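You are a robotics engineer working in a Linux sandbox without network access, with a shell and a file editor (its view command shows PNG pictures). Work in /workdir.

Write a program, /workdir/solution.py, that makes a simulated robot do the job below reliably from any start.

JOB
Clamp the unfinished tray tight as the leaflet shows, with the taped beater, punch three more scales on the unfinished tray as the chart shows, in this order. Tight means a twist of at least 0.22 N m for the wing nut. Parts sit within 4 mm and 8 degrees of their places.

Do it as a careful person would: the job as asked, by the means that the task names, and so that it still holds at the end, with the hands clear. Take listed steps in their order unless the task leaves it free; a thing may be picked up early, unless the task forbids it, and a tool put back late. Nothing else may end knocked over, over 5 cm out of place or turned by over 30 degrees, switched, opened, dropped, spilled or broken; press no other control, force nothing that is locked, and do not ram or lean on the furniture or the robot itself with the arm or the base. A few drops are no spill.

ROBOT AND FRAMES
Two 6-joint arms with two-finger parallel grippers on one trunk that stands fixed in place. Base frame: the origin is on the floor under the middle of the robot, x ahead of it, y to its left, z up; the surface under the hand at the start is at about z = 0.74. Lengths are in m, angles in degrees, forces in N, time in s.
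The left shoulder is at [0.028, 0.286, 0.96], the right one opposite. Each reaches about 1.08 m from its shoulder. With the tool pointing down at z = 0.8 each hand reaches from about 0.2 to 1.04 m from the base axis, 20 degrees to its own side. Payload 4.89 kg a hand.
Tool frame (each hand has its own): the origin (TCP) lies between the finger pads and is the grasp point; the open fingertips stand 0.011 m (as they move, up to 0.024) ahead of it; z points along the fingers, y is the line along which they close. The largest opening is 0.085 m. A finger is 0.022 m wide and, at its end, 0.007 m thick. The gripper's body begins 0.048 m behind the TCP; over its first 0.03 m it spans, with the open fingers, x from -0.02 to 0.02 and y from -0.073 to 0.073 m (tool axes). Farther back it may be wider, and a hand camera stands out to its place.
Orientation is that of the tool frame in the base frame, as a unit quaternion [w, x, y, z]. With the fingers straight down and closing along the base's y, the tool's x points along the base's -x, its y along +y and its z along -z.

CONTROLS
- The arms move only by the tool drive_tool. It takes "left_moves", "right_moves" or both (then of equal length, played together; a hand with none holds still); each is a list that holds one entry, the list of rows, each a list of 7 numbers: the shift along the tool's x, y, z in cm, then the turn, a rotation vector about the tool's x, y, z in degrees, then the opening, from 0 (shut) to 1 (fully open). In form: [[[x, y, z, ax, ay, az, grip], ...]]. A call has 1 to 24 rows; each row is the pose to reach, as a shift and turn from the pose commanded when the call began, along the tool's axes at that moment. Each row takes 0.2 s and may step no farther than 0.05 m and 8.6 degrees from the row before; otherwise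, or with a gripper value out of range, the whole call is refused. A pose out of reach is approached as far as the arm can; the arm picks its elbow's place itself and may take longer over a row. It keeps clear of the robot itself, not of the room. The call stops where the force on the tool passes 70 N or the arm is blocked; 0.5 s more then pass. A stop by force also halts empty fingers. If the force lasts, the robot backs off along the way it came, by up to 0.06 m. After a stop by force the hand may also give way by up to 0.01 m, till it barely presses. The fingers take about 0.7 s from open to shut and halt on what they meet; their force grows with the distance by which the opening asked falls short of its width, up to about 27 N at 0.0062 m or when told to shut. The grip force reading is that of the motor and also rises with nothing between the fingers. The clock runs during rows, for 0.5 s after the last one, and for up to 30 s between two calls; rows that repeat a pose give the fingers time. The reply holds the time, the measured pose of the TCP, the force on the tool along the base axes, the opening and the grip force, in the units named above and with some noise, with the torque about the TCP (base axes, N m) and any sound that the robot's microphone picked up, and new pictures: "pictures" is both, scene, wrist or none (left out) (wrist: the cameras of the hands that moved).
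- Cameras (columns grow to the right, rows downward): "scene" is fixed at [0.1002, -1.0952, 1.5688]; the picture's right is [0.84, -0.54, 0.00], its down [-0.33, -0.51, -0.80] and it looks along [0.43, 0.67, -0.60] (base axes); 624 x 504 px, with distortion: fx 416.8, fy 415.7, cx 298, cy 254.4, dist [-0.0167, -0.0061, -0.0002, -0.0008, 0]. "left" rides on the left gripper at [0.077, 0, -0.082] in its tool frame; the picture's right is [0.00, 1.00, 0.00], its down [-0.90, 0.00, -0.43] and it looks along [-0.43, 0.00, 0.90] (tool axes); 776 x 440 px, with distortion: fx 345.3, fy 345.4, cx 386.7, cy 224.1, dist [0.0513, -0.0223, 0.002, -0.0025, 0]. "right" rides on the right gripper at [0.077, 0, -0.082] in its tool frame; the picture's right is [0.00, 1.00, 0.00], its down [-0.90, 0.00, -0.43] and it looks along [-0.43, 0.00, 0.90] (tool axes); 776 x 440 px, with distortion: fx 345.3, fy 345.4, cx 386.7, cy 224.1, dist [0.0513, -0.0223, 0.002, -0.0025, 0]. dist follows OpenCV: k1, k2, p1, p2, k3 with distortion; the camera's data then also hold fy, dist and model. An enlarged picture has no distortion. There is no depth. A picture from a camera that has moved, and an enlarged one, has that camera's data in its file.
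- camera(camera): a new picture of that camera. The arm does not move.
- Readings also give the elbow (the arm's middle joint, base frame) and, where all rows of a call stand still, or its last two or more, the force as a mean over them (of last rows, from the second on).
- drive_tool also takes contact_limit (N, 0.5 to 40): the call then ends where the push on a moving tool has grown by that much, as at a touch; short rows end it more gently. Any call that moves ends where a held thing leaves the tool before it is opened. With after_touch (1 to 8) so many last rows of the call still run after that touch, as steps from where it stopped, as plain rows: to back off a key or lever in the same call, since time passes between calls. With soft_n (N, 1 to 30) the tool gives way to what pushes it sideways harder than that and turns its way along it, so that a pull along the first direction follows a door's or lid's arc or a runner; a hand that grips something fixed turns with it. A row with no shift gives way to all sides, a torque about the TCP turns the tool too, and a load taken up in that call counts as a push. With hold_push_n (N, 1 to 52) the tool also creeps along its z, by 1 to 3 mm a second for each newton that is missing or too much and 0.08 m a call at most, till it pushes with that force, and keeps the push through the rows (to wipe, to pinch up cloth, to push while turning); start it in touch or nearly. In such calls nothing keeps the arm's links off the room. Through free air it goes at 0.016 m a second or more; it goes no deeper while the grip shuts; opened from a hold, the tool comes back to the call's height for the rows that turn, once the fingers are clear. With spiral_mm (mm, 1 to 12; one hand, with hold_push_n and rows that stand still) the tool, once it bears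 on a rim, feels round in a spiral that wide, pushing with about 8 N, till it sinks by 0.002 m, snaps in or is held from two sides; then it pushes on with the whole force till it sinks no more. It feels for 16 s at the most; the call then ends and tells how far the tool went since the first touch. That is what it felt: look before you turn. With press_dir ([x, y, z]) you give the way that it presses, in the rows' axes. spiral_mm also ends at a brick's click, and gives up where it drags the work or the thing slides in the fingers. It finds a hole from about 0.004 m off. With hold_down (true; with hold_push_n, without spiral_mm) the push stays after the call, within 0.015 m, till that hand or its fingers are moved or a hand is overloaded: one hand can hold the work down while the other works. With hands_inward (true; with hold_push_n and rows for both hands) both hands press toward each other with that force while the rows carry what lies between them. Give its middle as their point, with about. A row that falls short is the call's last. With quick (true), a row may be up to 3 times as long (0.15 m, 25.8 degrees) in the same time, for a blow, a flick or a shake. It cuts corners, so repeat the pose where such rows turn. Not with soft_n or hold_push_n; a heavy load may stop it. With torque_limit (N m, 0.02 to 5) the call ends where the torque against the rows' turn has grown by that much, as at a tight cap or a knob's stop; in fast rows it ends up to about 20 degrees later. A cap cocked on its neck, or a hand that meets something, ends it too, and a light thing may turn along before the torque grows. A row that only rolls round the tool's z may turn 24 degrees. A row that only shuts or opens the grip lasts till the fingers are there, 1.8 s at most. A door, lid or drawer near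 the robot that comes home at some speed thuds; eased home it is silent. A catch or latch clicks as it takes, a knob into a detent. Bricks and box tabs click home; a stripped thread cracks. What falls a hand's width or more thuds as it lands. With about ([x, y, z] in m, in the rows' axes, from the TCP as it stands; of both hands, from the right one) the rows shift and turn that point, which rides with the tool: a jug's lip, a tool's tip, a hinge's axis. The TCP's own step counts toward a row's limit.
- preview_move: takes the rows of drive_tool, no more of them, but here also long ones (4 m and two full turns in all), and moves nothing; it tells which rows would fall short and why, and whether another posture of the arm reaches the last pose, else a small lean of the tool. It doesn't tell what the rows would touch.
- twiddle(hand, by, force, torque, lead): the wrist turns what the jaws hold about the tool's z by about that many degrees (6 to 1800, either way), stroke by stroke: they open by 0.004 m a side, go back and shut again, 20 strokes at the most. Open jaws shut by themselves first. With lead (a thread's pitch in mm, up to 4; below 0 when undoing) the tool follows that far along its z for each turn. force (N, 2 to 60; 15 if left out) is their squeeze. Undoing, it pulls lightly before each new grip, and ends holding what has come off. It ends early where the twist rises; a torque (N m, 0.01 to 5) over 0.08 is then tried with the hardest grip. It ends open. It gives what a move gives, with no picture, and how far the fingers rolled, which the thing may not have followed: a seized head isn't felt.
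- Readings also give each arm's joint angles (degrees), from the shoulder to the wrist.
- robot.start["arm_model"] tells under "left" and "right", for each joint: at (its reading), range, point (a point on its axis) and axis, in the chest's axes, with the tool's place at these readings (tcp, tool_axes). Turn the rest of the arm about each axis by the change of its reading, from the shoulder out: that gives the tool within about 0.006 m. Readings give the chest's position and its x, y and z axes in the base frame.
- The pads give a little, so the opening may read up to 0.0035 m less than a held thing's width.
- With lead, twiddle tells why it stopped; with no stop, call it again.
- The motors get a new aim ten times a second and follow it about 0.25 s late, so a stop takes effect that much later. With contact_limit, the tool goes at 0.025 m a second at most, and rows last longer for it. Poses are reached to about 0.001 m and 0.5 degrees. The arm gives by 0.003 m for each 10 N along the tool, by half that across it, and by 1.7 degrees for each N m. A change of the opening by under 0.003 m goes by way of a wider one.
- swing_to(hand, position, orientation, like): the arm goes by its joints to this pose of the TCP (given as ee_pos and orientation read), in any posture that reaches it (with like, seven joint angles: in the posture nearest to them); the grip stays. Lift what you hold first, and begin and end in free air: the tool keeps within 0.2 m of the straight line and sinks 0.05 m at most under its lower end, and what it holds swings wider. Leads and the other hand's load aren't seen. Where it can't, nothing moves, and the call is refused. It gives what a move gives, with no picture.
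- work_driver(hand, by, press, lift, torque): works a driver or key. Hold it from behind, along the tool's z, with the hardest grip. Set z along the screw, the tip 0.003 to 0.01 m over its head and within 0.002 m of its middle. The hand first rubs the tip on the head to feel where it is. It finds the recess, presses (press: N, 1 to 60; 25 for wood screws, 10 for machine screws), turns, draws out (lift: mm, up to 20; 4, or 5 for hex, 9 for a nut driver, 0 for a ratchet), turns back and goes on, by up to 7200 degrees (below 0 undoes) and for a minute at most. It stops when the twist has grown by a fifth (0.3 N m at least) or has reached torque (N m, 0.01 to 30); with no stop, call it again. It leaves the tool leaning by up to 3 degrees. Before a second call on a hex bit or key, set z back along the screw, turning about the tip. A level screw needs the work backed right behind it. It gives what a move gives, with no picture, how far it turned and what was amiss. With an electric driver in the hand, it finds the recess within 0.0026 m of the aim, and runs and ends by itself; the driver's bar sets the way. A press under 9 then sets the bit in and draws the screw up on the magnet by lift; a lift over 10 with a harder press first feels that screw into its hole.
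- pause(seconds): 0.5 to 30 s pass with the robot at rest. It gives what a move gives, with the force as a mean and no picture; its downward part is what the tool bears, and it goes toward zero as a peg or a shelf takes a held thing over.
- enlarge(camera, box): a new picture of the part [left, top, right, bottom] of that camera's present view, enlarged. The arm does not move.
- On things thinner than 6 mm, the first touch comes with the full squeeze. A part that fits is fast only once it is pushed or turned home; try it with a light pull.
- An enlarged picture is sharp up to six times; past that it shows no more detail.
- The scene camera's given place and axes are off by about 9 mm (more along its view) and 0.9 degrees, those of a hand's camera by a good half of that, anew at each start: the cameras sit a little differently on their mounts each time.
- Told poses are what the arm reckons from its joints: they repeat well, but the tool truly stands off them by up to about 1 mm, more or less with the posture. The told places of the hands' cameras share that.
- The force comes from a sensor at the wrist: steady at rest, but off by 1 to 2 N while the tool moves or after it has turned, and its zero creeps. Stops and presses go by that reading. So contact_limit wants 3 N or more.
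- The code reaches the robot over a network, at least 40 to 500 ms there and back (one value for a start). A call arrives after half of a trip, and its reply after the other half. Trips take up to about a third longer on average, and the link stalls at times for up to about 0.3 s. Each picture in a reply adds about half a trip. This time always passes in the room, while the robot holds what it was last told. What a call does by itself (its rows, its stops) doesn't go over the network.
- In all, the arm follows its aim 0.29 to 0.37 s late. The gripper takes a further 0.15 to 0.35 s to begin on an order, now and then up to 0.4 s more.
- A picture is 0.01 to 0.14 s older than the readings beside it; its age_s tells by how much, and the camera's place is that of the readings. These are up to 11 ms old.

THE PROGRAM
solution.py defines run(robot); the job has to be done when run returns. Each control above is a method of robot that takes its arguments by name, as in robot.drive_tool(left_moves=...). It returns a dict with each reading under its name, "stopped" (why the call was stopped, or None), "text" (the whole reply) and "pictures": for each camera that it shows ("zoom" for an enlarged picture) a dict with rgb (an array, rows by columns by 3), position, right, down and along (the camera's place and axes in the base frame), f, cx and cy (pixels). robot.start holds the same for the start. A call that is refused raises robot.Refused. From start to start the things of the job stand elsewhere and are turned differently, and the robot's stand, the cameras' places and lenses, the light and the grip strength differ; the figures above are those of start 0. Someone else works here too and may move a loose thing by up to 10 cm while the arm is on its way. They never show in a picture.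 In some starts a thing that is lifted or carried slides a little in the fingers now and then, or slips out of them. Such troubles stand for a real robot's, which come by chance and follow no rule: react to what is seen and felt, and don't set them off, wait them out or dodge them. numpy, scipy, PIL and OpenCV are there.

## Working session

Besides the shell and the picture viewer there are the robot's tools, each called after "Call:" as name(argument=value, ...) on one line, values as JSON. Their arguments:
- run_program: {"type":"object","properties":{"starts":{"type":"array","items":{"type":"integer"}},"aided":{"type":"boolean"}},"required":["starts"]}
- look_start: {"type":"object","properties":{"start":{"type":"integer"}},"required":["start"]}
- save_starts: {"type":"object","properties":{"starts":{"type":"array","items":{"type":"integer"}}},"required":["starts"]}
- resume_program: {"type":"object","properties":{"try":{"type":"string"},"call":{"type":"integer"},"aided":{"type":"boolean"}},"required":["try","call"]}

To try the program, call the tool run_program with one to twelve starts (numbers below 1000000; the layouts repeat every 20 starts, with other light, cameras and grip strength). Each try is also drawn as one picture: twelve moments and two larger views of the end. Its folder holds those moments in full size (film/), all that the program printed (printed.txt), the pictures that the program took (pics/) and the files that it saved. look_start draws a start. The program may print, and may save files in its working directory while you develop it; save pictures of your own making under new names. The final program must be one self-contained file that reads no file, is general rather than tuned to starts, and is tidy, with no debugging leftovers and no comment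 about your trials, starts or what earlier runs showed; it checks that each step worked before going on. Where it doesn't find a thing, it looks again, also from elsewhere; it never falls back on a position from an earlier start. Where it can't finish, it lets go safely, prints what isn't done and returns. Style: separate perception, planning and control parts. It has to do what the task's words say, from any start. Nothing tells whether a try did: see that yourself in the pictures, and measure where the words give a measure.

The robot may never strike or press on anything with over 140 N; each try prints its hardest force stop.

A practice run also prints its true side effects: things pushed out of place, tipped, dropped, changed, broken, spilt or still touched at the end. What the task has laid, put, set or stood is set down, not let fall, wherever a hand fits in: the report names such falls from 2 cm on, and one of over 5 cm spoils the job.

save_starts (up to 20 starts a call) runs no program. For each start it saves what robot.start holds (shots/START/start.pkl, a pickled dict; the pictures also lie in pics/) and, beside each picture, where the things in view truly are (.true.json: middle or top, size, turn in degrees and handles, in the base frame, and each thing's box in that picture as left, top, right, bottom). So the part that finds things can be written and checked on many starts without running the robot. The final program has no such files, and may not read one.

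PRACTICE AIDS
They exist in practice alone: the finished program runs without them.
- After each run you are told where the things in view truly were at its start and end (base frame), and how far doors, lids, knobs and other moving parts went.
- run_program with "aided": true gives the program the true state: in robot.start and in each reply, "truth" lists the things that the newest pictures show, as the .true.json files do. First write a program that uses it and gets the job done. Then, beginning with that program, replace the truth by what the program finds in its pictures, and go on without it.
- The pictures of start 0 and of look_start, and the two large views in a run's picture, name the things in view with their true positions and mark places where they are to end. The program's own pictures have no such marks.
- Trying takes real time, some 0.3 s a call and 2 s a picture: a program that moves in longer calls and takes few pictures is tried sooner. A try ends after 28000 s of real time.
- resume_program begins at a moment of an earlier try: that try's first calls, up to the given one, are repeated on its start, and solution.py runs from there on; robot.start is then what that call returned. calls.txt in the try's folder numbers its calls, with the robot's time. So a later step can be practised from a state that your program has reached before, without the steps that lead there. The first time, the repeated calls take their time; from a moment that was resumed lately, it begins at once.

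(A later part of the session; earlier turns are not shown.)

Call:
run_program(starts=[324,325,326,327,328,329,330,331,332,333,334,335], aided=false)

```text
start 324: the program ran to its end; ended at 1047 s after 460 calls; force stops 0; side effects: none; picture: runs/058_start324/film.png
truly, at the start (base frame, m): ring pad middle [0.689, -0.284, 0.747], turned -87.0 degrees; unfinished tray middle [0.648, -0.727, 0.761], turned -83.0 degrees; clamp strap middle [0.296, -0.08, 0.746], turned 115.0 degrees; clamp strap middle [0.307, -0.179, 0.746], turned -76.0 degrees; wing nut middle [0.269, 0.073, 0.753], turned -85.0 degrees; wing nut middle [0.435, -0.464, 0.753], turned 100.0 degrees; taped beater middle [0.493, 0.098, 0.755], turned 5.0 degrees; orange punch middle [0.639, -0.02, 0.796], turned 0.0 degrees
truly, at the end (base frame, m): ring pad middle [0.456, -0.18, 0.777], turned -87.0 degrees; unfinished tray middle [0.455, -0.181, 0.805], turned -90.0 degrees; clamp strap middle [0.455, -0.001, 0.832], turned 90.0 degrees; clamp strap middle [0.456, -0.358, 0.832], turned -90.0 degrees; wing nut middle [0.455, -0.001, 0.851], turned -89.0 degrees; wing nut middle [0.455, -0.359, 0.851], turned 49.0 degrees; taped beater middle [0.491, 0.117, 0.755], turned 5.0 degrees
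The wing nuts are tight, at 0.42 and 0.44 N m.
The tray is clamped and three scales are punched.

start 325: the program ran to its end; ended at 1084 s after 455 calls; force stops 0; side effects: none; picture: runs/058_start325/film.png
truly, at the start (base frame, m): ring pad middle [0.72, -0.182, 0.747], turned 137.0 degrees; unfinished tray middle [0.747, -0.68, 0.761], turned -122.0 degrees; clamp strap middle [0.351, -0.114, 0.746], turned 168.0 degrees; clamp strap middle [0.349, -0.346, 0.746], turned -88.0 degrees; wing nut middle [0.339, 0.009, 0.753], turned 149.0 degrees; wing nut middle [0.393, -0.466, 0.753], turned -131.0 degrees; taped beater middle [0.577, 0.122, 0.755], turned 2.0 degrees; orange punch middle [0.689, -0.02, 0.796], turned 0.0 degrees
truly, at the end (base frame, m): ring pad middle [0.505, -0.181, 0.777], turned 138.0 degrees; unfinished tray middle [0.505, -0.181, 0.805], turned -92.0 degrees; clamp strap middle [0.506, -0.358, 0.832], turned 90.0 degrees; clamp strap middle [0.506, -0.002, 0.832], turned -90.0 degrees; wing nut middle [0.505, -0.001, 0.851], turned 80.0 degrees; wing nut middle [0.505, -0.359, 0.851], turned -160.0 degrees; taped beater middle [0.578, 0.122, 0.755], turned 2.0 degrees
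The wing nuts are tight, at 0.49 and 0.52 N m.
The tray is clamped and three scales are punched.

start 326: the program ran to its end; ended at 1167 s after 535 calls; force stops 0; side effects: none; picture: runs/058_start326/film.png
truly, at the start (base frame, m): ring pad middle [0.611, -0.135, 0.747], turned -169.0 degrees; unfinished tray middle [0.606, -0.553, 0.761], turned -1.0 degrees; clamp strap middle [0.266, 0.054, 0.746], turned 89.0 degrees; clamp strap middle [0.256, -0.152, 0.746], turned -132.0 degrees; wing nut middle [0.241, 0.139, 0.753], turned -39.0 degrees; wing nut middle [0.36, -0.362, 0.753], turned -7.0 degrees; taped beater middle [0.392, 0.229, 0.755], turned -1.0 degrees; orange punch middle [0.589, 0.08, 0.796], turned 0.0 degrees; clamping leaflet middle [0.841, -0.055, 0.873], turned -92.0 degrees
truly, at the end (base frame, m): ring pad middle [0.405, -0.08, 0.777], turned -169.0 degrees; unfinished tray middle [0.405, -0.079, 0.805], turned -91.0 degrees; clamp strap middle [0.405, -0.258, 0.832], turned 90.0 degrees; clamp strap middle [0.405, 0.099, 0.832], turned -90.0 degrees; wing nut middle [0.405, 0.099, 0.851], turned -66.0 degrees; wing nut middle [0.405, -0.259, 0.851], turned 53.0 degrees; taped beater middle [0.393, 0.229, 0.755], turned -1.0 degrees
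truly, parts that move: light switch rocker turns from -7 (shut) to 7 (open) degrees: 7 at the start, 7 to 7 on the way, 7 at the end
Trying again: the fingers met something on their way to the pad.
Trying again: the pad slipped out of the fingers.
The wing nuts are tight, at 0.45 and 0.46 N m.
The tray is clamped and three scales are punched.

start 327: the program ran to its end; ended at 1153 s after 491 calls; force stops 0; side effects: none; picture: runs/058_start327/film.png
truly, at the start (base frame, m): ring pad middle [0.677, -0.089, 0.747], turned -70.0 degrees; unfinished tray middle [0.629, -0.572, 0.761], turned -153.0 degrees; clamp strap middle [0.291, 0.023, 0.746], turned -90.0 degrees; clamp strap middle [0.281, -0.15, 0.746], turned -34.0 degrees; wing nut middle [0.296, 0.118, 0.753], turned 125.0 degrees; wing nut middle [0.373, -0.381, 0.753], turned 102.0 degrees; taped beater middle [0.521, 0.182, 0.755], turned -14.0 degrees; orange punch middle [0.639, 0.08, 0.796], turned 0.0 degrees
truly, at the end (base frame, m): ring pad middle [0.454, -0.08, 0.777], turned -68.0 degrees; unfinished tray middle [0.455, -0.079, 0.805], turned -91.0 degrees; clamp strap middle [0.456, 0.098, 0.832], turned -90.0 degrees; clamp strap middle [0.455, -0.26, 0.832], turned 90.0 degrees; wing nut middle [0.455, 0.099, 0.851], turned 83.0 degrees; wing nut middle [0.455, -0.259, 0.851], turned 47.0 degrees; taped beater middle [0.526, 0.202, 0.755], turned -14.0 degrees
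Trying again: the fingers did not close on the strap as they should.
The wing nuts are tight, at 0.46 and 0.55 N m.
The tray is clamped and three scales are punched.

start 328: the program ran to its end; ended at 1110 s after 496 calls; force stops 0; side effects: none; picture: runs/058_start328/film.png
truly, at the start (base frame, m): ring pad middle [0.694, -0.155, 0.747], turned -172.0 degrees; unfinished tray middle [0.729, -0.612, 0.761], turned -92.0 degrees; clamp strap middle [0.304, -0.046, 0.746], turned -41.0 degrees; clamp strap middle [0.349, -0.402, 0.746], turned -36.0 degrees; wing nut middle [0.294, 0.052, 0.753], turned 45.0 degrees; wing nut middle [0.454, -0.404, 0.753], turned 147.0 degrees; taped beater middle [0.524, 0.15, 0.755], turned -8.0 degrees; orange punch middle [0.639, 0.03, 0.796], turned 0.0 degrees
truly, at the end (base frame, m): ring pad middle [0.455, -0.13, 0.777], turned -172.0 degrees; unfinished tray middle [0.455, -0.13, 0.805], turned -91.0 degrees; clamp strap middle [0.455, -0.308, 0.832], turned -90.0 degrees; clamp strap middle [0.455, 0.049, 0.832], turned 90.0 degrees; wing nut middle [0.455, 0.049, 0.851], turned 88.0 degrees; wing nut middle [0.455, -0.309, 0.851], turned -127.0 degrees; taped beater middle [0.556, 0.156, 0.755], turned -8.0 degrees
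The wing nuts are tight, at 0.44 and 0.42 N m.
The tray is clamped and three scales are punched.

start 329: the program ran to its end; ended at 1378 s after 561 calls; force stops 0; side effects: none; picture: runs/058_start329/film.png
truly, at the start (base frame, m): ring pad middle [0.772, -0.169, 0.747], turned 14.0 degrees; unfinished tray middle [0.792, -0.557, 0.761], turned -144.0 degrees; clamp strap middle [0.518, -0.408, 0.746], turned 141.0 degrees; clamp strap middle [0.425, -0.388, 0.746], turned 179.0 degrees; wing nut middle [0.393, -0.143, 0.753], turned -111.0 degrees; wing nut middle [0.379, -0.334, 0.753], turned 161.0 degrees; taped beater middle [0.644, 0.138, 0.755], turned 168.0 degrees; orange punch middle [0.739, 0.03, 0.796], turned 0.0 degrees
truly, at the end (base frame, m): ring pad middle [0.556, -0.129, 0.777], turned 16.0 degrees; unfinished tray middle [0.554, -0.13, 0.805], turned -90.0 degrees; clamp strap middle [0.556, -0.308, 0.832], turned 90.0 degrees; clamp strap middle [0.556, 0.049, 0.832], turned -90.0 degrees; wing nut middle [0.555, 0.049, 0.851], turned -93.0 degrees; wing nut middle [0.555, -0.309, 0.851], turned 50.0 degrees; taped beater middle [0.645, 0.148, 0.755], turned 168.0 degrees
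Trying again: the nut slipped out of the fingers.
Trying again: the fingers did not close on the strap as they should.
The wing nuts are tight, at 0.46 and 0.46 N m.
Trying again: the beater slipped out of the fingers.
The tray is clamped and three scales are punched.

start 330: the program ran to its end; ended at 1203 s after 500 calls; force stops 0; side effects: none; picture: runs/058_start330/film.png
truly, at the start (base frame, m): ring pad middle [0.688, -0.345, 0.747], turned -95.0 degrees; unfinished tray middle [0.75, -0.693, 0.761], turned -165.0 degrees; clamp strap middle [0.285, -0.216, 0.746], turned 39.0 degrees; clamp strap middle [0.284, -0.293, 0.746], turned -18.0 degrees; wing nut middle [0.309, -0.132, 0.753], turned 91.0 degrees; wing nut middle [0.372, -0.528, 0.753], turned 5.0 degrees; taped beater middle [0.477, 0.047, 0.755], turned -5.0 degrees; orange punch middle [0.639, -0.07, 0.796], turned 0.0 degrees
truly, at the end (base frame, m): ring pad middle [0.455, -0.229, 0.777], turned -92.0 degrees; unfinished tray middle [0.456, -0.23, 0.805], turned -89.0 degrees; clamp strap middle [0.455, -0.408, 0.832], turned -90.0 degrees; clamp strap middle [0.456, -0.051, 0.832], turned -90.0 degrees; wing nut middle [0.455, -0.051, 0.851], turned 87.0 degrees; wing nut middle [0.455, -0.409, 0.851], turned 20.0 degrees; taped beater middle [0.48, 0.057, 0.755], turned -5.0 degrees
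The wing nuts are tight, at 0.43 and 0.48 N m.
The tray is clamped and three scales are punched.

start 331: the program ran to its end; ended at 293 s after 115 calls; force stops 0; side effects: none; picture: runs/058_start331/film.png
truly, at the start (base frame, m): ring pad middle [0.668, -0.36, 0.747], turned 142.0 degrees; unfinished tray middle [0.578, -0.804, 0.761], turned -59.0 degrees; clamp strap middle [0.327, -0.508, 0.746], turned 165.0 degrees; clamp strap middle [0.303, -0.264, 0.746], turned 93.0 degrees; wing nut middle [0.29, 0.014, 0.753], turned 82.0 degrees; wing nut middle [0.434, -0.53, 0.753], turned 174.0 degrees; taped beater middle [0.515, 0.047, 0.755], turned 5.0 degrees; orange punch middle [0.639, -0.07, 0.796], turned 0.0 degrees
truly, at the end (base frame, m): ring pad middle [0.668, -0.36, 0.747], turned 142.0 degrees; unfinished tray middle [0.578, -0.804, 0.761], turned -59.0 degrees; clamp strap middle [0.327, -0.508, 0.746], turned 165.0 degrees; clamp strap middle [0.303, -0.264, 0.746], turned 93.0 degrees; wing nut middle [0.29, 0.014, 0.753], turned 82.0 degrees; wing nut middle [0.434, -0.53, 0.753], turned 174.0 degrees; taped beater middle [0.515, 0.047, 0.755], turned 5.0 degrees
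truly, parts that move: light switch rocker turns from -7 (shut) to 7 (open) degrees: 7 at the start, 7 to 7 on the way, 7 at the end
Trying again: the tray is nowhere to be seen.
Giving up: the tray is nowhere to be seen.
Not done: lay the pad, lay the tray, lay the straps, start the wing nuts, tighten the wing nuts, punch the first scale, punch the second scale, punch the third scale, put the tools back, see that the tray still sits in its place.

start 332: the program ran to its end; ended at 1209 s after 581 calls; force stops 0; side effects: the machine was left at fault (fault bench tray); picture: runs/058_start332/film.png
truly, at the start (base frame, m): ring pad middle [0.794, -0.092, 0.747], turned -71.0 degrees; unfinished tray middle [0.866, -0.556, 0.761], turned -145.0 degrees; clamp strap middle [0.409, -0.212, 0.746], turned 165.0 degrees; clamp strap middle [0.407, -0.107, 0.746], turned 129.0 degrees; wing nut middle [0.406, 0.024, 0.753], turned 84.0 degrees; wing nut middle [0.391, -0.301, 0.753], turned -14.0 degrees; taped beater middle [0.663, 0.21, 0.755], turned 1.0 degrees; orange punch middle [0.739, 0.08, 0.796], turned 0.0 degrees
truly, at the end (base frame, m): ring pad middle [0.555, -0.08, 0.777], turned -68.0 degrees; unfinished tray middle [0.555, -0.081, 0.805], turned -89.0 degrees; clamp strap middle [0.555, 0.098, 0.832], turned -90.0 degrees; clamp strap middle [0.555, -0.258, 0.832], turned 90.0 degrees; wing nut middle [0.555, 0.099, 0.851], turned 85.0 degrees; wing nut middle [0.555, -0.259, 0.851], turned -127.0 degrees; taped beater middle [0.664, 0.21, 0.755], turned 1.0 degrees
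The wing nuts are tight, at 0.45 and 0.47 N m.
The tray is clamped and three scales are punched.

start 333: the program ran to its end; ended at 993 s after 430 calls; force stops 0; side effects: none; picture: runs/058_start333/film.png
truly, at the start (base frame, m): ring pad middle [0.698, -0.252, 0.747], turned 85.0 degrees; unfinished tray middle [0.758, -0.577, 0.761], turned -81.0 degrees; clamp strap middle [0.283, -0.02, 0.746], turned 38.0 degrees; clamp strap middle [0.307, -0.371, 0.746], turned 32.0 degrees; wing nut middle [0.295, 0.118, 0.753], turned 107.0 degrees; wing nut middle [0.43, -0.437, 0.753], turned 95.0 degrees; taped beater middle [0.43, 0.19, 0.755], turned 178.0 degrees; orange punch middle [0.639, 0.03, 0.796], turned 0.0 degrees
truly, at the end (base frame, m): ring pad middle [0.454, -0.131, 0.777], turned 87.0 degrees; unfinished tray middle [0.455, -0.131, 0.805], turned -89.0 degrees; clamp strap middle [0.455, 0.049, 0.832], turned 90.0 degrees; clamp strap middle [0.455, -0.31, 0.832], turned 90.0 degrees; wing nut middle [0.455, 0.049, 0.851], turned 86.0 degrees; wing nut middle [0.455, -0.309, 0.851], turned 52.0 degrees; taped beater middle [0.43, 0.19, 0.755], turned 178.0 degrees
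truly, parts that move: light switch rocker turns from -7 (shut) to 7 (open) degrees: 7 at the start, 7 to 7 on the way, 7 at the end
The wing nuts are tight, at 0.45 and 0.47 N m.
The tray is clamped and three scales are punched.

start 334: the program ran to its end; ended at 1057 s after 459 calls; force stops 0; side effects: none; picture: runs/058_start334/film.png
truly, at the start (base frame, m): ring pad middle [0.68, -0.272, 0.747], turned -95.0 degrees; unfinished tray middle [0.677, -0.66, 0.761], turned 170.0 degrees; clamp strap middle [0.291, -0.046, 0.746], turned -162.0 degrees; clamp strap middle [0.306, -0.41, 0.746], turned 107.0 degrees; wing nut middle [0.304, -0.218, 0.753], turned 148.0 degrees; wing nut middle [0.288, -0.32, 0.753], turned 14.0 degrees; taped beater middle [0.515, 0.104, 0.755], turned -7.0 degrees; orange punch middle [0.639, -0.02, 0.796], turned 0.0 degrees
truly, at the end (base frame, m): ring pad middle [0.455, -0.18, 0.777], turned -95.0 degrees; unfinished tray middle [0.455, -0.18, 0.805], turned -91.0 degrees; clamp strap middle [0.455, -0.001, 0.832], turned -90.0 degrees; clamp strap middle [0.455, -0.358, 0.832], turned 90.0 degrees; wing nut middle [0.455, -0.001, 0.851], turned 90.0 degrees; wing nut middle [0.455, -0.359, 0.851], turned 20.0 degrees; taped beater middle [0.516, 0.104, 0.755], turned -7.0 degrees
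The wing nuts are tight, at 0.42 and 0.47 N m.
The tray is clamped and three scales are punched.

start 335: the program ran to its end; ended at 1071 s after 524 calls; force stops 0; side effects: the machine was left at fault (fault bench tray); picture: runs/058_start335/film.png
truly, at the start (base frame, m): ring pad middle [0.724, -0.178, 0.747], turned -34.0 degrees; unfinished tray middle [0.606, -0.655, 0.761], turned 80.0 degrees; clamp strap middle [0.353, 0.012, 0.746], turned 111.0 degrees; clamp strap middle [0.366, -0.421, 0.746], turned -88.0 degrees; wing nut middle [0.34, -0.217, 0.753], turned 131.0 degrees; wing nut middle [0.346, -0.302, 0.753], turned 109.0 degrees; taped beater middle [0.535, 0.145, 0.755], turned 4.0 degrees; orange punch middle [0.689, 0.03, 0.796], turned 0.0 degrees
truly, at the end (base frame, m): ring pad middle [0.503, -0.13, 0.777], turned -32.0 degrees; unfinished tray middle [0.504, -0.131, 0.805], turned -89.0 degrees; clamp strap middle [0.505, 0.048, 0.832], turned 90.0 degrees; clamp strap middle [0.504, -0.308, 0.832], turned -90.0 degrees; wing nut middle [0.505, 0.049, 0.851], turned 89.0 degrees; wing nut middle [0.505, -0.309, 0.851], turned 50.0 degrees; taped beater middle [0.532, 0.166, 0.755], turned 4.0 degrees
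The wing nuts are tight, at 0.42 and 0.47 N m.
The tray is clamped and three scales are punched.
```

```bash
cd /workdir; export OMP_NUM_THREADS=1; cat src/d3*.py; cd dev; cat v1.py; timeout 100 python v1.py 058
```

```text
# ---- Punching the scales ---------------------------------------------------------------

ROWS = (1, 2, 3)
PUNCH_GRASP = Grasp(hand_pose(0.060 * Z, 0, 55) @ shift(0, 0, -0.012), 0.0122, 0.034)
FREE_SIDE = -45
STRIKING_SPOT, BUTT_SPOT = 0.08, -0.12
SWING = np.array([0.294, 0.147, 0, 0.147]) - 0.082
FIRST_BLOWS, MOST_BLOWS = 3, 15


def stance(slot):
    """The punch's pose on a slot. Its cutting edge keeps off the crease where the tray's wall begins."""
    at_crease = level_gap(place_of(slot), 0 * Z) + SCALE_RADIUS > TRAY_FLAT - 0.001
    return slot @ shift(-0.0012 * X) @ turn(Y, -2.5) if at_crease else slot


def beater_over(slot, spot):
    """The level beater, across the left hand and a little away from it, with this spot on the punch."""
    return slot @ turn(Z, 90) @ shift(-spot, -0.006, PUNCH_LENGTH)


def lookout(slot):
    """Where the right hand's camera sees the punch past the beater, between the left hand's fingers."""
    return slot @ hand_pose((0.115, 0.06, 0.153), 90)


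class Punching:
    """The chart's steps. The left hand stands the punch on the tray, the right one swings the beater."""

    def __init__(self, worker):
        self.worker, self.bench, self.left, self.right = worker, worker.bench, worker.left, worker.right
        self.tray, self.punch, self.beater = map(self.bench.one, ("tray", "punch", "beater"))
        self.waiting = self.bench.board @ hand_pose((0.03, -0.45, 0.10), -20)
        self.level_hold, self.blows = None, 0

    def take_beater(self):
        """Take the beater by its middle and bring it briskly away from the table's edge."""
        hand, beater = self.right, self.beater
        for _ in range(5):
            if beater.lost:
                self.worker.search(hand, beater)
            if not beater.handled:
                beater.home = beater.pose
            plan = plan_transfer(self.worker.scene(hand), hand.arm, beater, [self.waiting @ DOWN])
            if plan:
                self.worker.take(hand, beater, plan[0])
                self.level_hold = hand.hold
                return self.worker.travel(hand, self.waiting, step=0.045)
            self.worker.lay_aside(beater, [self.bench])
        raise Trouble("the beater cannot be taken by its middle")

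    def lay_beater(self, spots):
        hand = self.right
        grasp = Grasp(inverse(hand.hold), hand.width, hand.width + 0.010)
        for spot in spots + aside_goals([self.bench], self.beater):
            if lane_room(self.worker.scene(hand), hand.arm, grasp, spot, self.beater) > 0.004:
                return self.worker.put(hand, spot, grasp.opening)
        raise Trouble("there is no room to lay the beater down")

    def lay_beater_back(self):
        self.lay_beater(spots_near(self.bench, self.beater, self.beater.home))

    def twist_punch(self, yaw):
        """Turn the punch in its block, pinched at its head, till its round side faces this way."""
        hand, change = self.left, wrap(yaw - yaw_of(self.punch.pose))
        if abs(change) > 8:
            flat = 45 * round((-30 - change / 2 - yaw_of(self.punch.pose)) / 45)
            self.worker.seize(hand, self.punch, Grasp(hand_pose(0.098 * Z, flat), 0.011, 0.03))
            hand.move(hand.pose @ turn(Z, -change))
            self.worker.release(hand, 0.03)

    def take_punch(self):
        """Take the punch with its round side away from the hand; if it faces another way, turn it again."""
        hand = self.left
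        for _ in range(4):
            self.twist_punch(FREE_SIDE)
            self.worker.take(hand, self.punch, PUNCH_GRASP)
            views = []
            for lift in (0.055, 0.045):
                hand.move(raised(hand.pose, lift), step=0.012)
                views.insert(0, self.worker.look_at_load(hand))
            if self.holds_punch_well():
                hand.hold = hand.hold @ turn(Z, read_spin(self.punch.pose, views))
            if self.holds_punch_well():
                return
            self.stand_punch_back()
        raise Trouble("the punch does not come to face the right way")

    def holds_punch_well(self):
        return is_near(inverse(self.left.hold), PUNCH_GRASP.pose, 0.010, 12)

    def check_punch_grip(self):
        if not self.holds_punch_well():
            raise Trouble("the punch has slid in the fingers")

    def stand_punch_back(self):
        yaw = FREE_SIDE + yaw_of(PUNCH_GRASP.pose @ self.left.hold)
        self.worker.put(self.left, self.punch.home @ turn(Z, yaw), PUNCH_GRASP.opening)

    def house_punch(self):
        """One try at having the punch stand in its block, wherever it has got to."""
        home = self.punch.home
        if self.punch.lost:
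            self.worker.inspect(self.right, self.punch, home @ turn(Z, FREE_SIDE))
            self.punch.fallen = False
        return self.worker.bring(self.punch, any_yaw(home, 45), 0.005, 30, (self.left, self.right))

    def take_tools(self):
        if not self.left.load:
            self.worker.persist(self.house_punch)
        if not self.right.load:
            self.take_beater()
        if not self.left.load:
            self.take_punch()

    def put_tools_down(self):
        """Put both tools back; failing that, set them down where there is room."""
        if self.left.load and self.right.load:
            with contextlib.suppress(Trouble):
                self.worker.travel(self.right, self.waiting)
        for hand, put_back in ((self.left, self.stand_punch_back), (self.right, self.lay_beater_back)):
            with contextlib.suppress(Trouble):
                if hand.load:
                    put_back()
            self.worker.free_hands((hand,))

    def punch_stands(self, slot, distance):
        """Look past the beater whether the punch stands upright and this near to a slot."""
        hand = self.right
        if not is_near(hand.pose, lookout(slot), 0.005, 2):
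            hand.move(lookout(slot))
        view = hand.view(place_of(slot) + 0.045 * Z, 0.05)
        view.hide(self.beater.pose, [self.beater.skin], 0.002)
        tie_to_tray(view, self.tray.pose)
        score, pose = locate_punch(self.punch.pose, view, slot)
        if score < 0.28:
            raise Trouble("the punch is not where the fingers should hold it")
        self.punch.pose, self.left.hold = pose, inverse(self.left.pose) @ pose
        self.check_punch_grip()
        return is_near(pose, slot, distance, 3)

    def stand_punch(self, slot):
        """Stand the punch upright on a slot, lightly pressed on, and see that it is truly there."""
        hand = self.left
        for attempt, leeway in enumerate((0.0007, 0.0007, 0.001, 0.0013, 0.0016)):
            standing, height = slot @ inverse(hand.hold), 0.004 if attempt else 0.014
            hand.move(raised(hand.pose, 0.004), raised(standing, height), step=0.012)
            hand.settle()
            descent = [raised(standing, z) for z in np.arange(height, -0.008, -0.0011)]
            if not hand.follow(descent, contact_limit=3.0):
                raise Trouble("the punch does not meet the tray")
            hand.follow([raised(hand.pose, -0.001)])
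            if self.punch_stands(slot, leeway):
                return
        raise Trouble("the punch does not come to stand on its place")

    def press_beater(self, slot, spot):
        """Level the beater between the fingers by easing this spot of it onto the punch."""
        hand = self.right
        press = beater_over(slot, spot) @ inverse(self.level_hold)
        above = raised(press, 0.12)
        hand.move(raised(hand.pose, above[2, 3] - hand.pose[2, 3]), above, press, press, raised(press, 0.04))

    def grip_is_good(self):
        """Whether the beater still lies level, and deep enough between the fingers, to take a blow."""
        hand = self.right
        self.worker.look_at_load(hand)
        first, now = inverse(self.level_hold), inverse(hand.hold)
        return is_near(first, now, 0.02, 14) and now[2, 3] - first[2, 3] < 0.008

    def renew_grip(self, slot):
        """Lay the beater down and take it anew, if it has slid."""
        if not self.grip_is_good():
            self.lay_beater([])
            self.take_beater()
            self.worker.travel(self.right, lookout(slot))
            if not self.grip_is_good():
                raise Trouble("the beater slides in the fingers")

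    def strike(self, slot):
        """One blow. It knocks the beater's head up between the fingers, so its butt is pressed back after."""
        hand = self.right
        contact = beater_over(slot, STRIKING_SPOT) @ inverse(hand.hold)
        swing = [raised(contact, height) @ turn(Y, -150 * height) for height in SWING]
        hand.move(raised(hand.pose, 0.03), swing[0])
        hand.settle()
        self.left.check_load()
        if hand.follow(swing[1:], quick=True):
            raise Trouble("the blow was stopped")
        self.blows += 1
        self.left.check_load()
        self.press_beater(slot, BUTT_SPOT)
        hand.move(lookout(slot))

    def is_cut(self, slot, neighbour):
        """Lift the punch and look whether the cut is as wide as that of the finished scale beside it.

        A reflection in the tray can hide the cuts, so it may take a look from another side.
        """
        hand = self.left
        for aside in (0, 0.035, -0.035):
            hand.move(slot @ shift(0, aside, 0.03) @ inverse(hand.hold), step=0.015)
            view = hand.view((place_of(slot) + place_of(neighbour)) / 2, 0.014)
            tie_to_tray(view, self.tray.pose)
            if cut_width(view, slot) > 0.72 * max(cut_width(view, neighbour), 0.00075):
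                return True
        return False

    def cut_scale(self, slot, neighbour):
        """Strike a few blows and look; again if the cut is faint."""
        self.take_tools()
        self.worker.travel(self.left, raised(slot, 0.04) @ inverse(self.left.hold))
        self.worker.look_at_load(self.left)
        self.check_punch_grip()
        self.worker.travel(self.right, lookout(slot))
        while self.blows < FIRST_BLOWS or not self.is_cut(slot, neighbour):
            if self.blows >= MOST_BLOWS:
                raise Flaw("a cut still looks faint after many blows")
            for blow in range(max(FIRST_BLOWS - self.blows, 2)):
                self.renew_grip(slot)
                if blow == 0 or not self.punch_stands(slot, 0.0012):
                    self.stand_punch(slot)
                self.strike(slot)
        return True

    def punch_scale(self, row):
        """Add a scale at the clockwise end of a row."""
        last, self.blows = FIELD_SPANS[row][0], 0
        slots = [self.tray.pose @ slot for slot in (stance(slot_pose(row, last - 1)), slot_pose(row, last))]
        self.worker.persist(self.cut_scale, *slots, recover=self.put_tools_down)

    def tools_are_home(self):
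        if not self.house_punch():
            return False
        self.twist_punch(yaw_of(self.punch.home))
        return self.worker.bring(self.beater, spots_near(self.bench, self.beater, self.beater.home), 0.008, 10)

    def put_tools_back(self):
        self.put_tools_down()
        self.worker.persist(self.tools_are_home)


from lib import *
import sys
run=sys.argv[1]; ims=[];lab=[];ends=[];el=[]
for d in sorted(glob.glob(f'/workdir/runs/{run}_start*')):
    if 'three scales' not in open(d+'/printed.txt').read(): continue
    J=[(f,json.load(open(f))) for f in sorted(glob.glob(d+'/pics/*_zoom.json'),key=lambda f:int(os.path.basename(f).split('_')[0]))]
    C=[f for f,j in J if j['f']>1700 and .86<j['position'][2]<1.05]
    f=C[-1]; im=cv2.imread(f[:-4]+'png')[...,::-1]; h,w=im.shape[:2]; ims.append(im[:,w//2-h*6//10:w//2+h*6//10]); lab.append(d[-3:]+' '+os.path.basename(f))
    ends.append(cv2.imread(J[-2][0][:-4]+'png')[...,::-1]); el.append(d[-3:])
mont(ims,4,'a',labels=lab); mont(ends,3,'b',W=1800,labels=el)
```

```bash
cd /workdir && ls src; ls runs/058_start332; grep -n "quick" runs/058_start332/calls.txt | cut -c1-170 | wc -l; for s in 324 325 326 327 328 329 330 332 333 334 335; do echo $s $(grep -c quick runs/058_start$s/calls.txt); done; tail -n 230 runs/058_start335/calls.txt | cut -c1-130 | head -200
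```

```text
a0_geometry.py
a1_sizes.py
b0_view.py
b1_fit.py
b2_shapes.py
b3_find.py
b3_small.py
b4_bench.py
b5_read.py
b6_cuts.py
c0_kin.py
c2_plan.py
d0_hand.py
d1_skills.py
d2_clamp.py
d3_punch.py
d9_job.py
calls.txt
film
film.png
pics
printed.txt
solution.py
0
324 0
325 0
326 0
327 0
328 0
329 0
330 0
332 0
333 0
334 0
335 0
295 685.1 s drive_tool
296 685.2 s enlarge
297 687.1 s drive_tool
298 687.2 s enlarge
299 691.7 s drive_tool
300 692.7 s drive_tool
301 692.8 s enlarge
302 696.2 s drive_tool
303 696.2 s enlarge
304 698.3 s drive_tool
305 699.1 s drive_tool
306 703.3 s drive_tool
307 704.1 s drive_tool
308 704.2 s enlarge
309 705.8 s drive_tool
310 706.7 s drive_tool
311 708.7 s drive_tool
312 709.6 s drive_tool
313 709.6 s enlarge
314 711.2 s drive_tool
315 712.1 s drive_tool
316 714.3 s drive_tool
317 715.2 s drive_tool
318 715.2 s enlarge
319 719.1 s drive_tool
320 719.9 s drive_tool
321 721.1 s drive_tool
322 726.0 s drive_tool
323 728.0 s drive_tool
324 728.1 s enlarge
325 728.3 s enlarge
326 732.1 s drive_tool
327 733.0 s drive_tool
328 734.4 s drive_tool
329 739.5 s drive_tool
330 741.5 s drive_tool
331 741.6 s enlarge
332 741.8 s enlarge
333 745.6 s drive_tool
334 746.5 s drive_tool
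335 747.7 s drive_tool
336 752.5 s drive_tool
337 754.6 s drive_tool
338 756.2 s drive_tool
339 756.3 s enlarge
340 758.1 s drive_tool
341 758.2 s enlarge
342 759.9 s drive_tool
343 760.0 s enlarge
344 762.0 s drive_tool
345 762.9 s drive_tool
346 767.2 s drive_tool
347 768.0 s drive_tool
348 768.1 s enlarge
349 772.1 s drive_tool
350 772.9 s drive_tool
351 774.2 s drive_tool
352 779.2 s drive_tool
353 781.2 s drive_tool
354 781.3 s enlarge
355 781.5 s enlarge
356 785.4 s drive_tool
357 786.3 s drive_tool
358 788.3 s drive_tool
359 794.2 s drive_tool
360 796.3 s drive_tool
361 796.3 s enlarge
362 796.6 s enlarge
363 800.5 s drive_tool
364 801.3 s drive_tool
365 802.6 s drive_tool
366 807.6 s drive_tool
367 809.7 s drive_tool
368 811.3 s drive_tool
369 811.3 s enlarge
370 812.8 s drive_tool
371 812.8 s enlarge
372 814.1 s drive_tool
373 814.2 s enlarge
374 816.2 s drive_tool
375 817.0 s drive_tool
376 821.2 s drive_tool
377 822.0 s drive_tool
378 822.1 s enlarge
379 826.1 s drive_tool
380 826.9 s drive_tool
381 828.2 s drive_tool
382 833.2 s drive_tool
383 835.2 s drive_tool
384 835.3 s enlarge
385 835.5 s enlarge
386 839.4 s drive_tool
387 840.3 s drive_tool
388 841.5 s drive_tool
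389 846.6 s drive_tool
390 847.4 s drive_tool
391 849.4 s drive_tool
392 849.5 s enlarge
393 849.7 s enlarge
394 851.6 s drive_tool
395 852.5 s drive_tool
396 856.2 s drive_tool
397 857.0 s drive_tool
398 857.0 s enlarge
399 858.6 s drive_tool
400 859.4 s drive_tool
401 861.2 s drive_tool
402 862.0 s drive_tool
403 862.1 s enlarge
404 863.7 s drive_tool
405 864.5 s drive_tool
406 866.5 s drive_tool
407 867.4 s drive_tool
408 867.4 s enlarge
409 871.4 s drive_tool
410 872.2 s drive_tool
411 873.5 s drive_tool
412 878.6 s drive_tool
413 880.6 s drive_tool
414 882.2 s drive_tool
415 882.3 s enlarge
416 884.1 s drive_tool
417 884.2 s enlarge
418 886.4 s drive_tool
419 886.5 s enlarge
420 886.7 s enlarge
421 890.6 s drive_tool
422 890.7 s enlarge
423 892.2 s drive_tool
424 894.2 s drive_tool
425 895.5 s drive_tool
426 897.7 s drive_tool
427 897.8 s enlarge
428 899.6 s drive_tool
429 899.7 s enlarge
430 901.8 s drive_tool
431 904.2 s drive_tool
432 906.2 s drive_tool
433 906.3 s camera
434 908.5 s drive_tool
435 912.0 s drive_tool
436 912.0 s enlarge
437 914.2 s drive_tool
438 915.1 s drive_tool
439 919.0 s drive_tool
440 919.8 s drive_tool
441 919.8 s enlarge
442 921.4 s drive_tool
443 922.3 s drive_tool
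444 924.3 s drive_tool
445 925.2 s drive_tool
446 925.2 s enlarge
447 929.0 s drive_tool
448 929.9 s drive_tool
449 931.1 s drive_tool
450 935.9 s drive_tool
451 937.8 s drive_tool
452 937.8 s enlarge
453 938.0 s enlarge
454 940.0 s drive_tool
455 940.8 s drive_tool
456 944.5 s drive_tool
457 945.4 s drive_tool
458 945.4 s enlarge
459 947.0 s drive_tool
460 947.9 s drive_tool
461 949.8 s drive_tool
462 950.7 s drive_tool
463 950.7 s enlarge
464 952.2 s drive_tool
465 953.1 s drive_tool
466 955.0 s drive_tool
467 955.8 s drive_tool
468 955.9 s enlarge
469 957.5 s drive_tool
470 958.3 s drive_tool
471 960.3 s drive_tool
472 961.2 s drive_tool
473 961.2 s enlarge
474 962.7 s drive_tool
475 963.5 s drive_tool
476 965.6 s drive_tool
477 966.4 s drive_tool
478 966.5 s enlarge
479 970.5 s drive_tool
480 971.3 s drive_tool
481 972.6 s drive_tool
482 977.4 s drive_tool
483 979.3 s drive_tool
484 980.9 s drive_tool
485 981.0 s enlarge
486 984.6 s drive_tool
487 989.4 s drive_tool
488 991.0 s drive_tool
489 991.0 s enlarge
490 992.5 s drive_tool
491 996.5 s drive_tool
492 1001.0 s drive_tool
493 1002.3 s drive_tool
494 1003.5 s drive_tool
```

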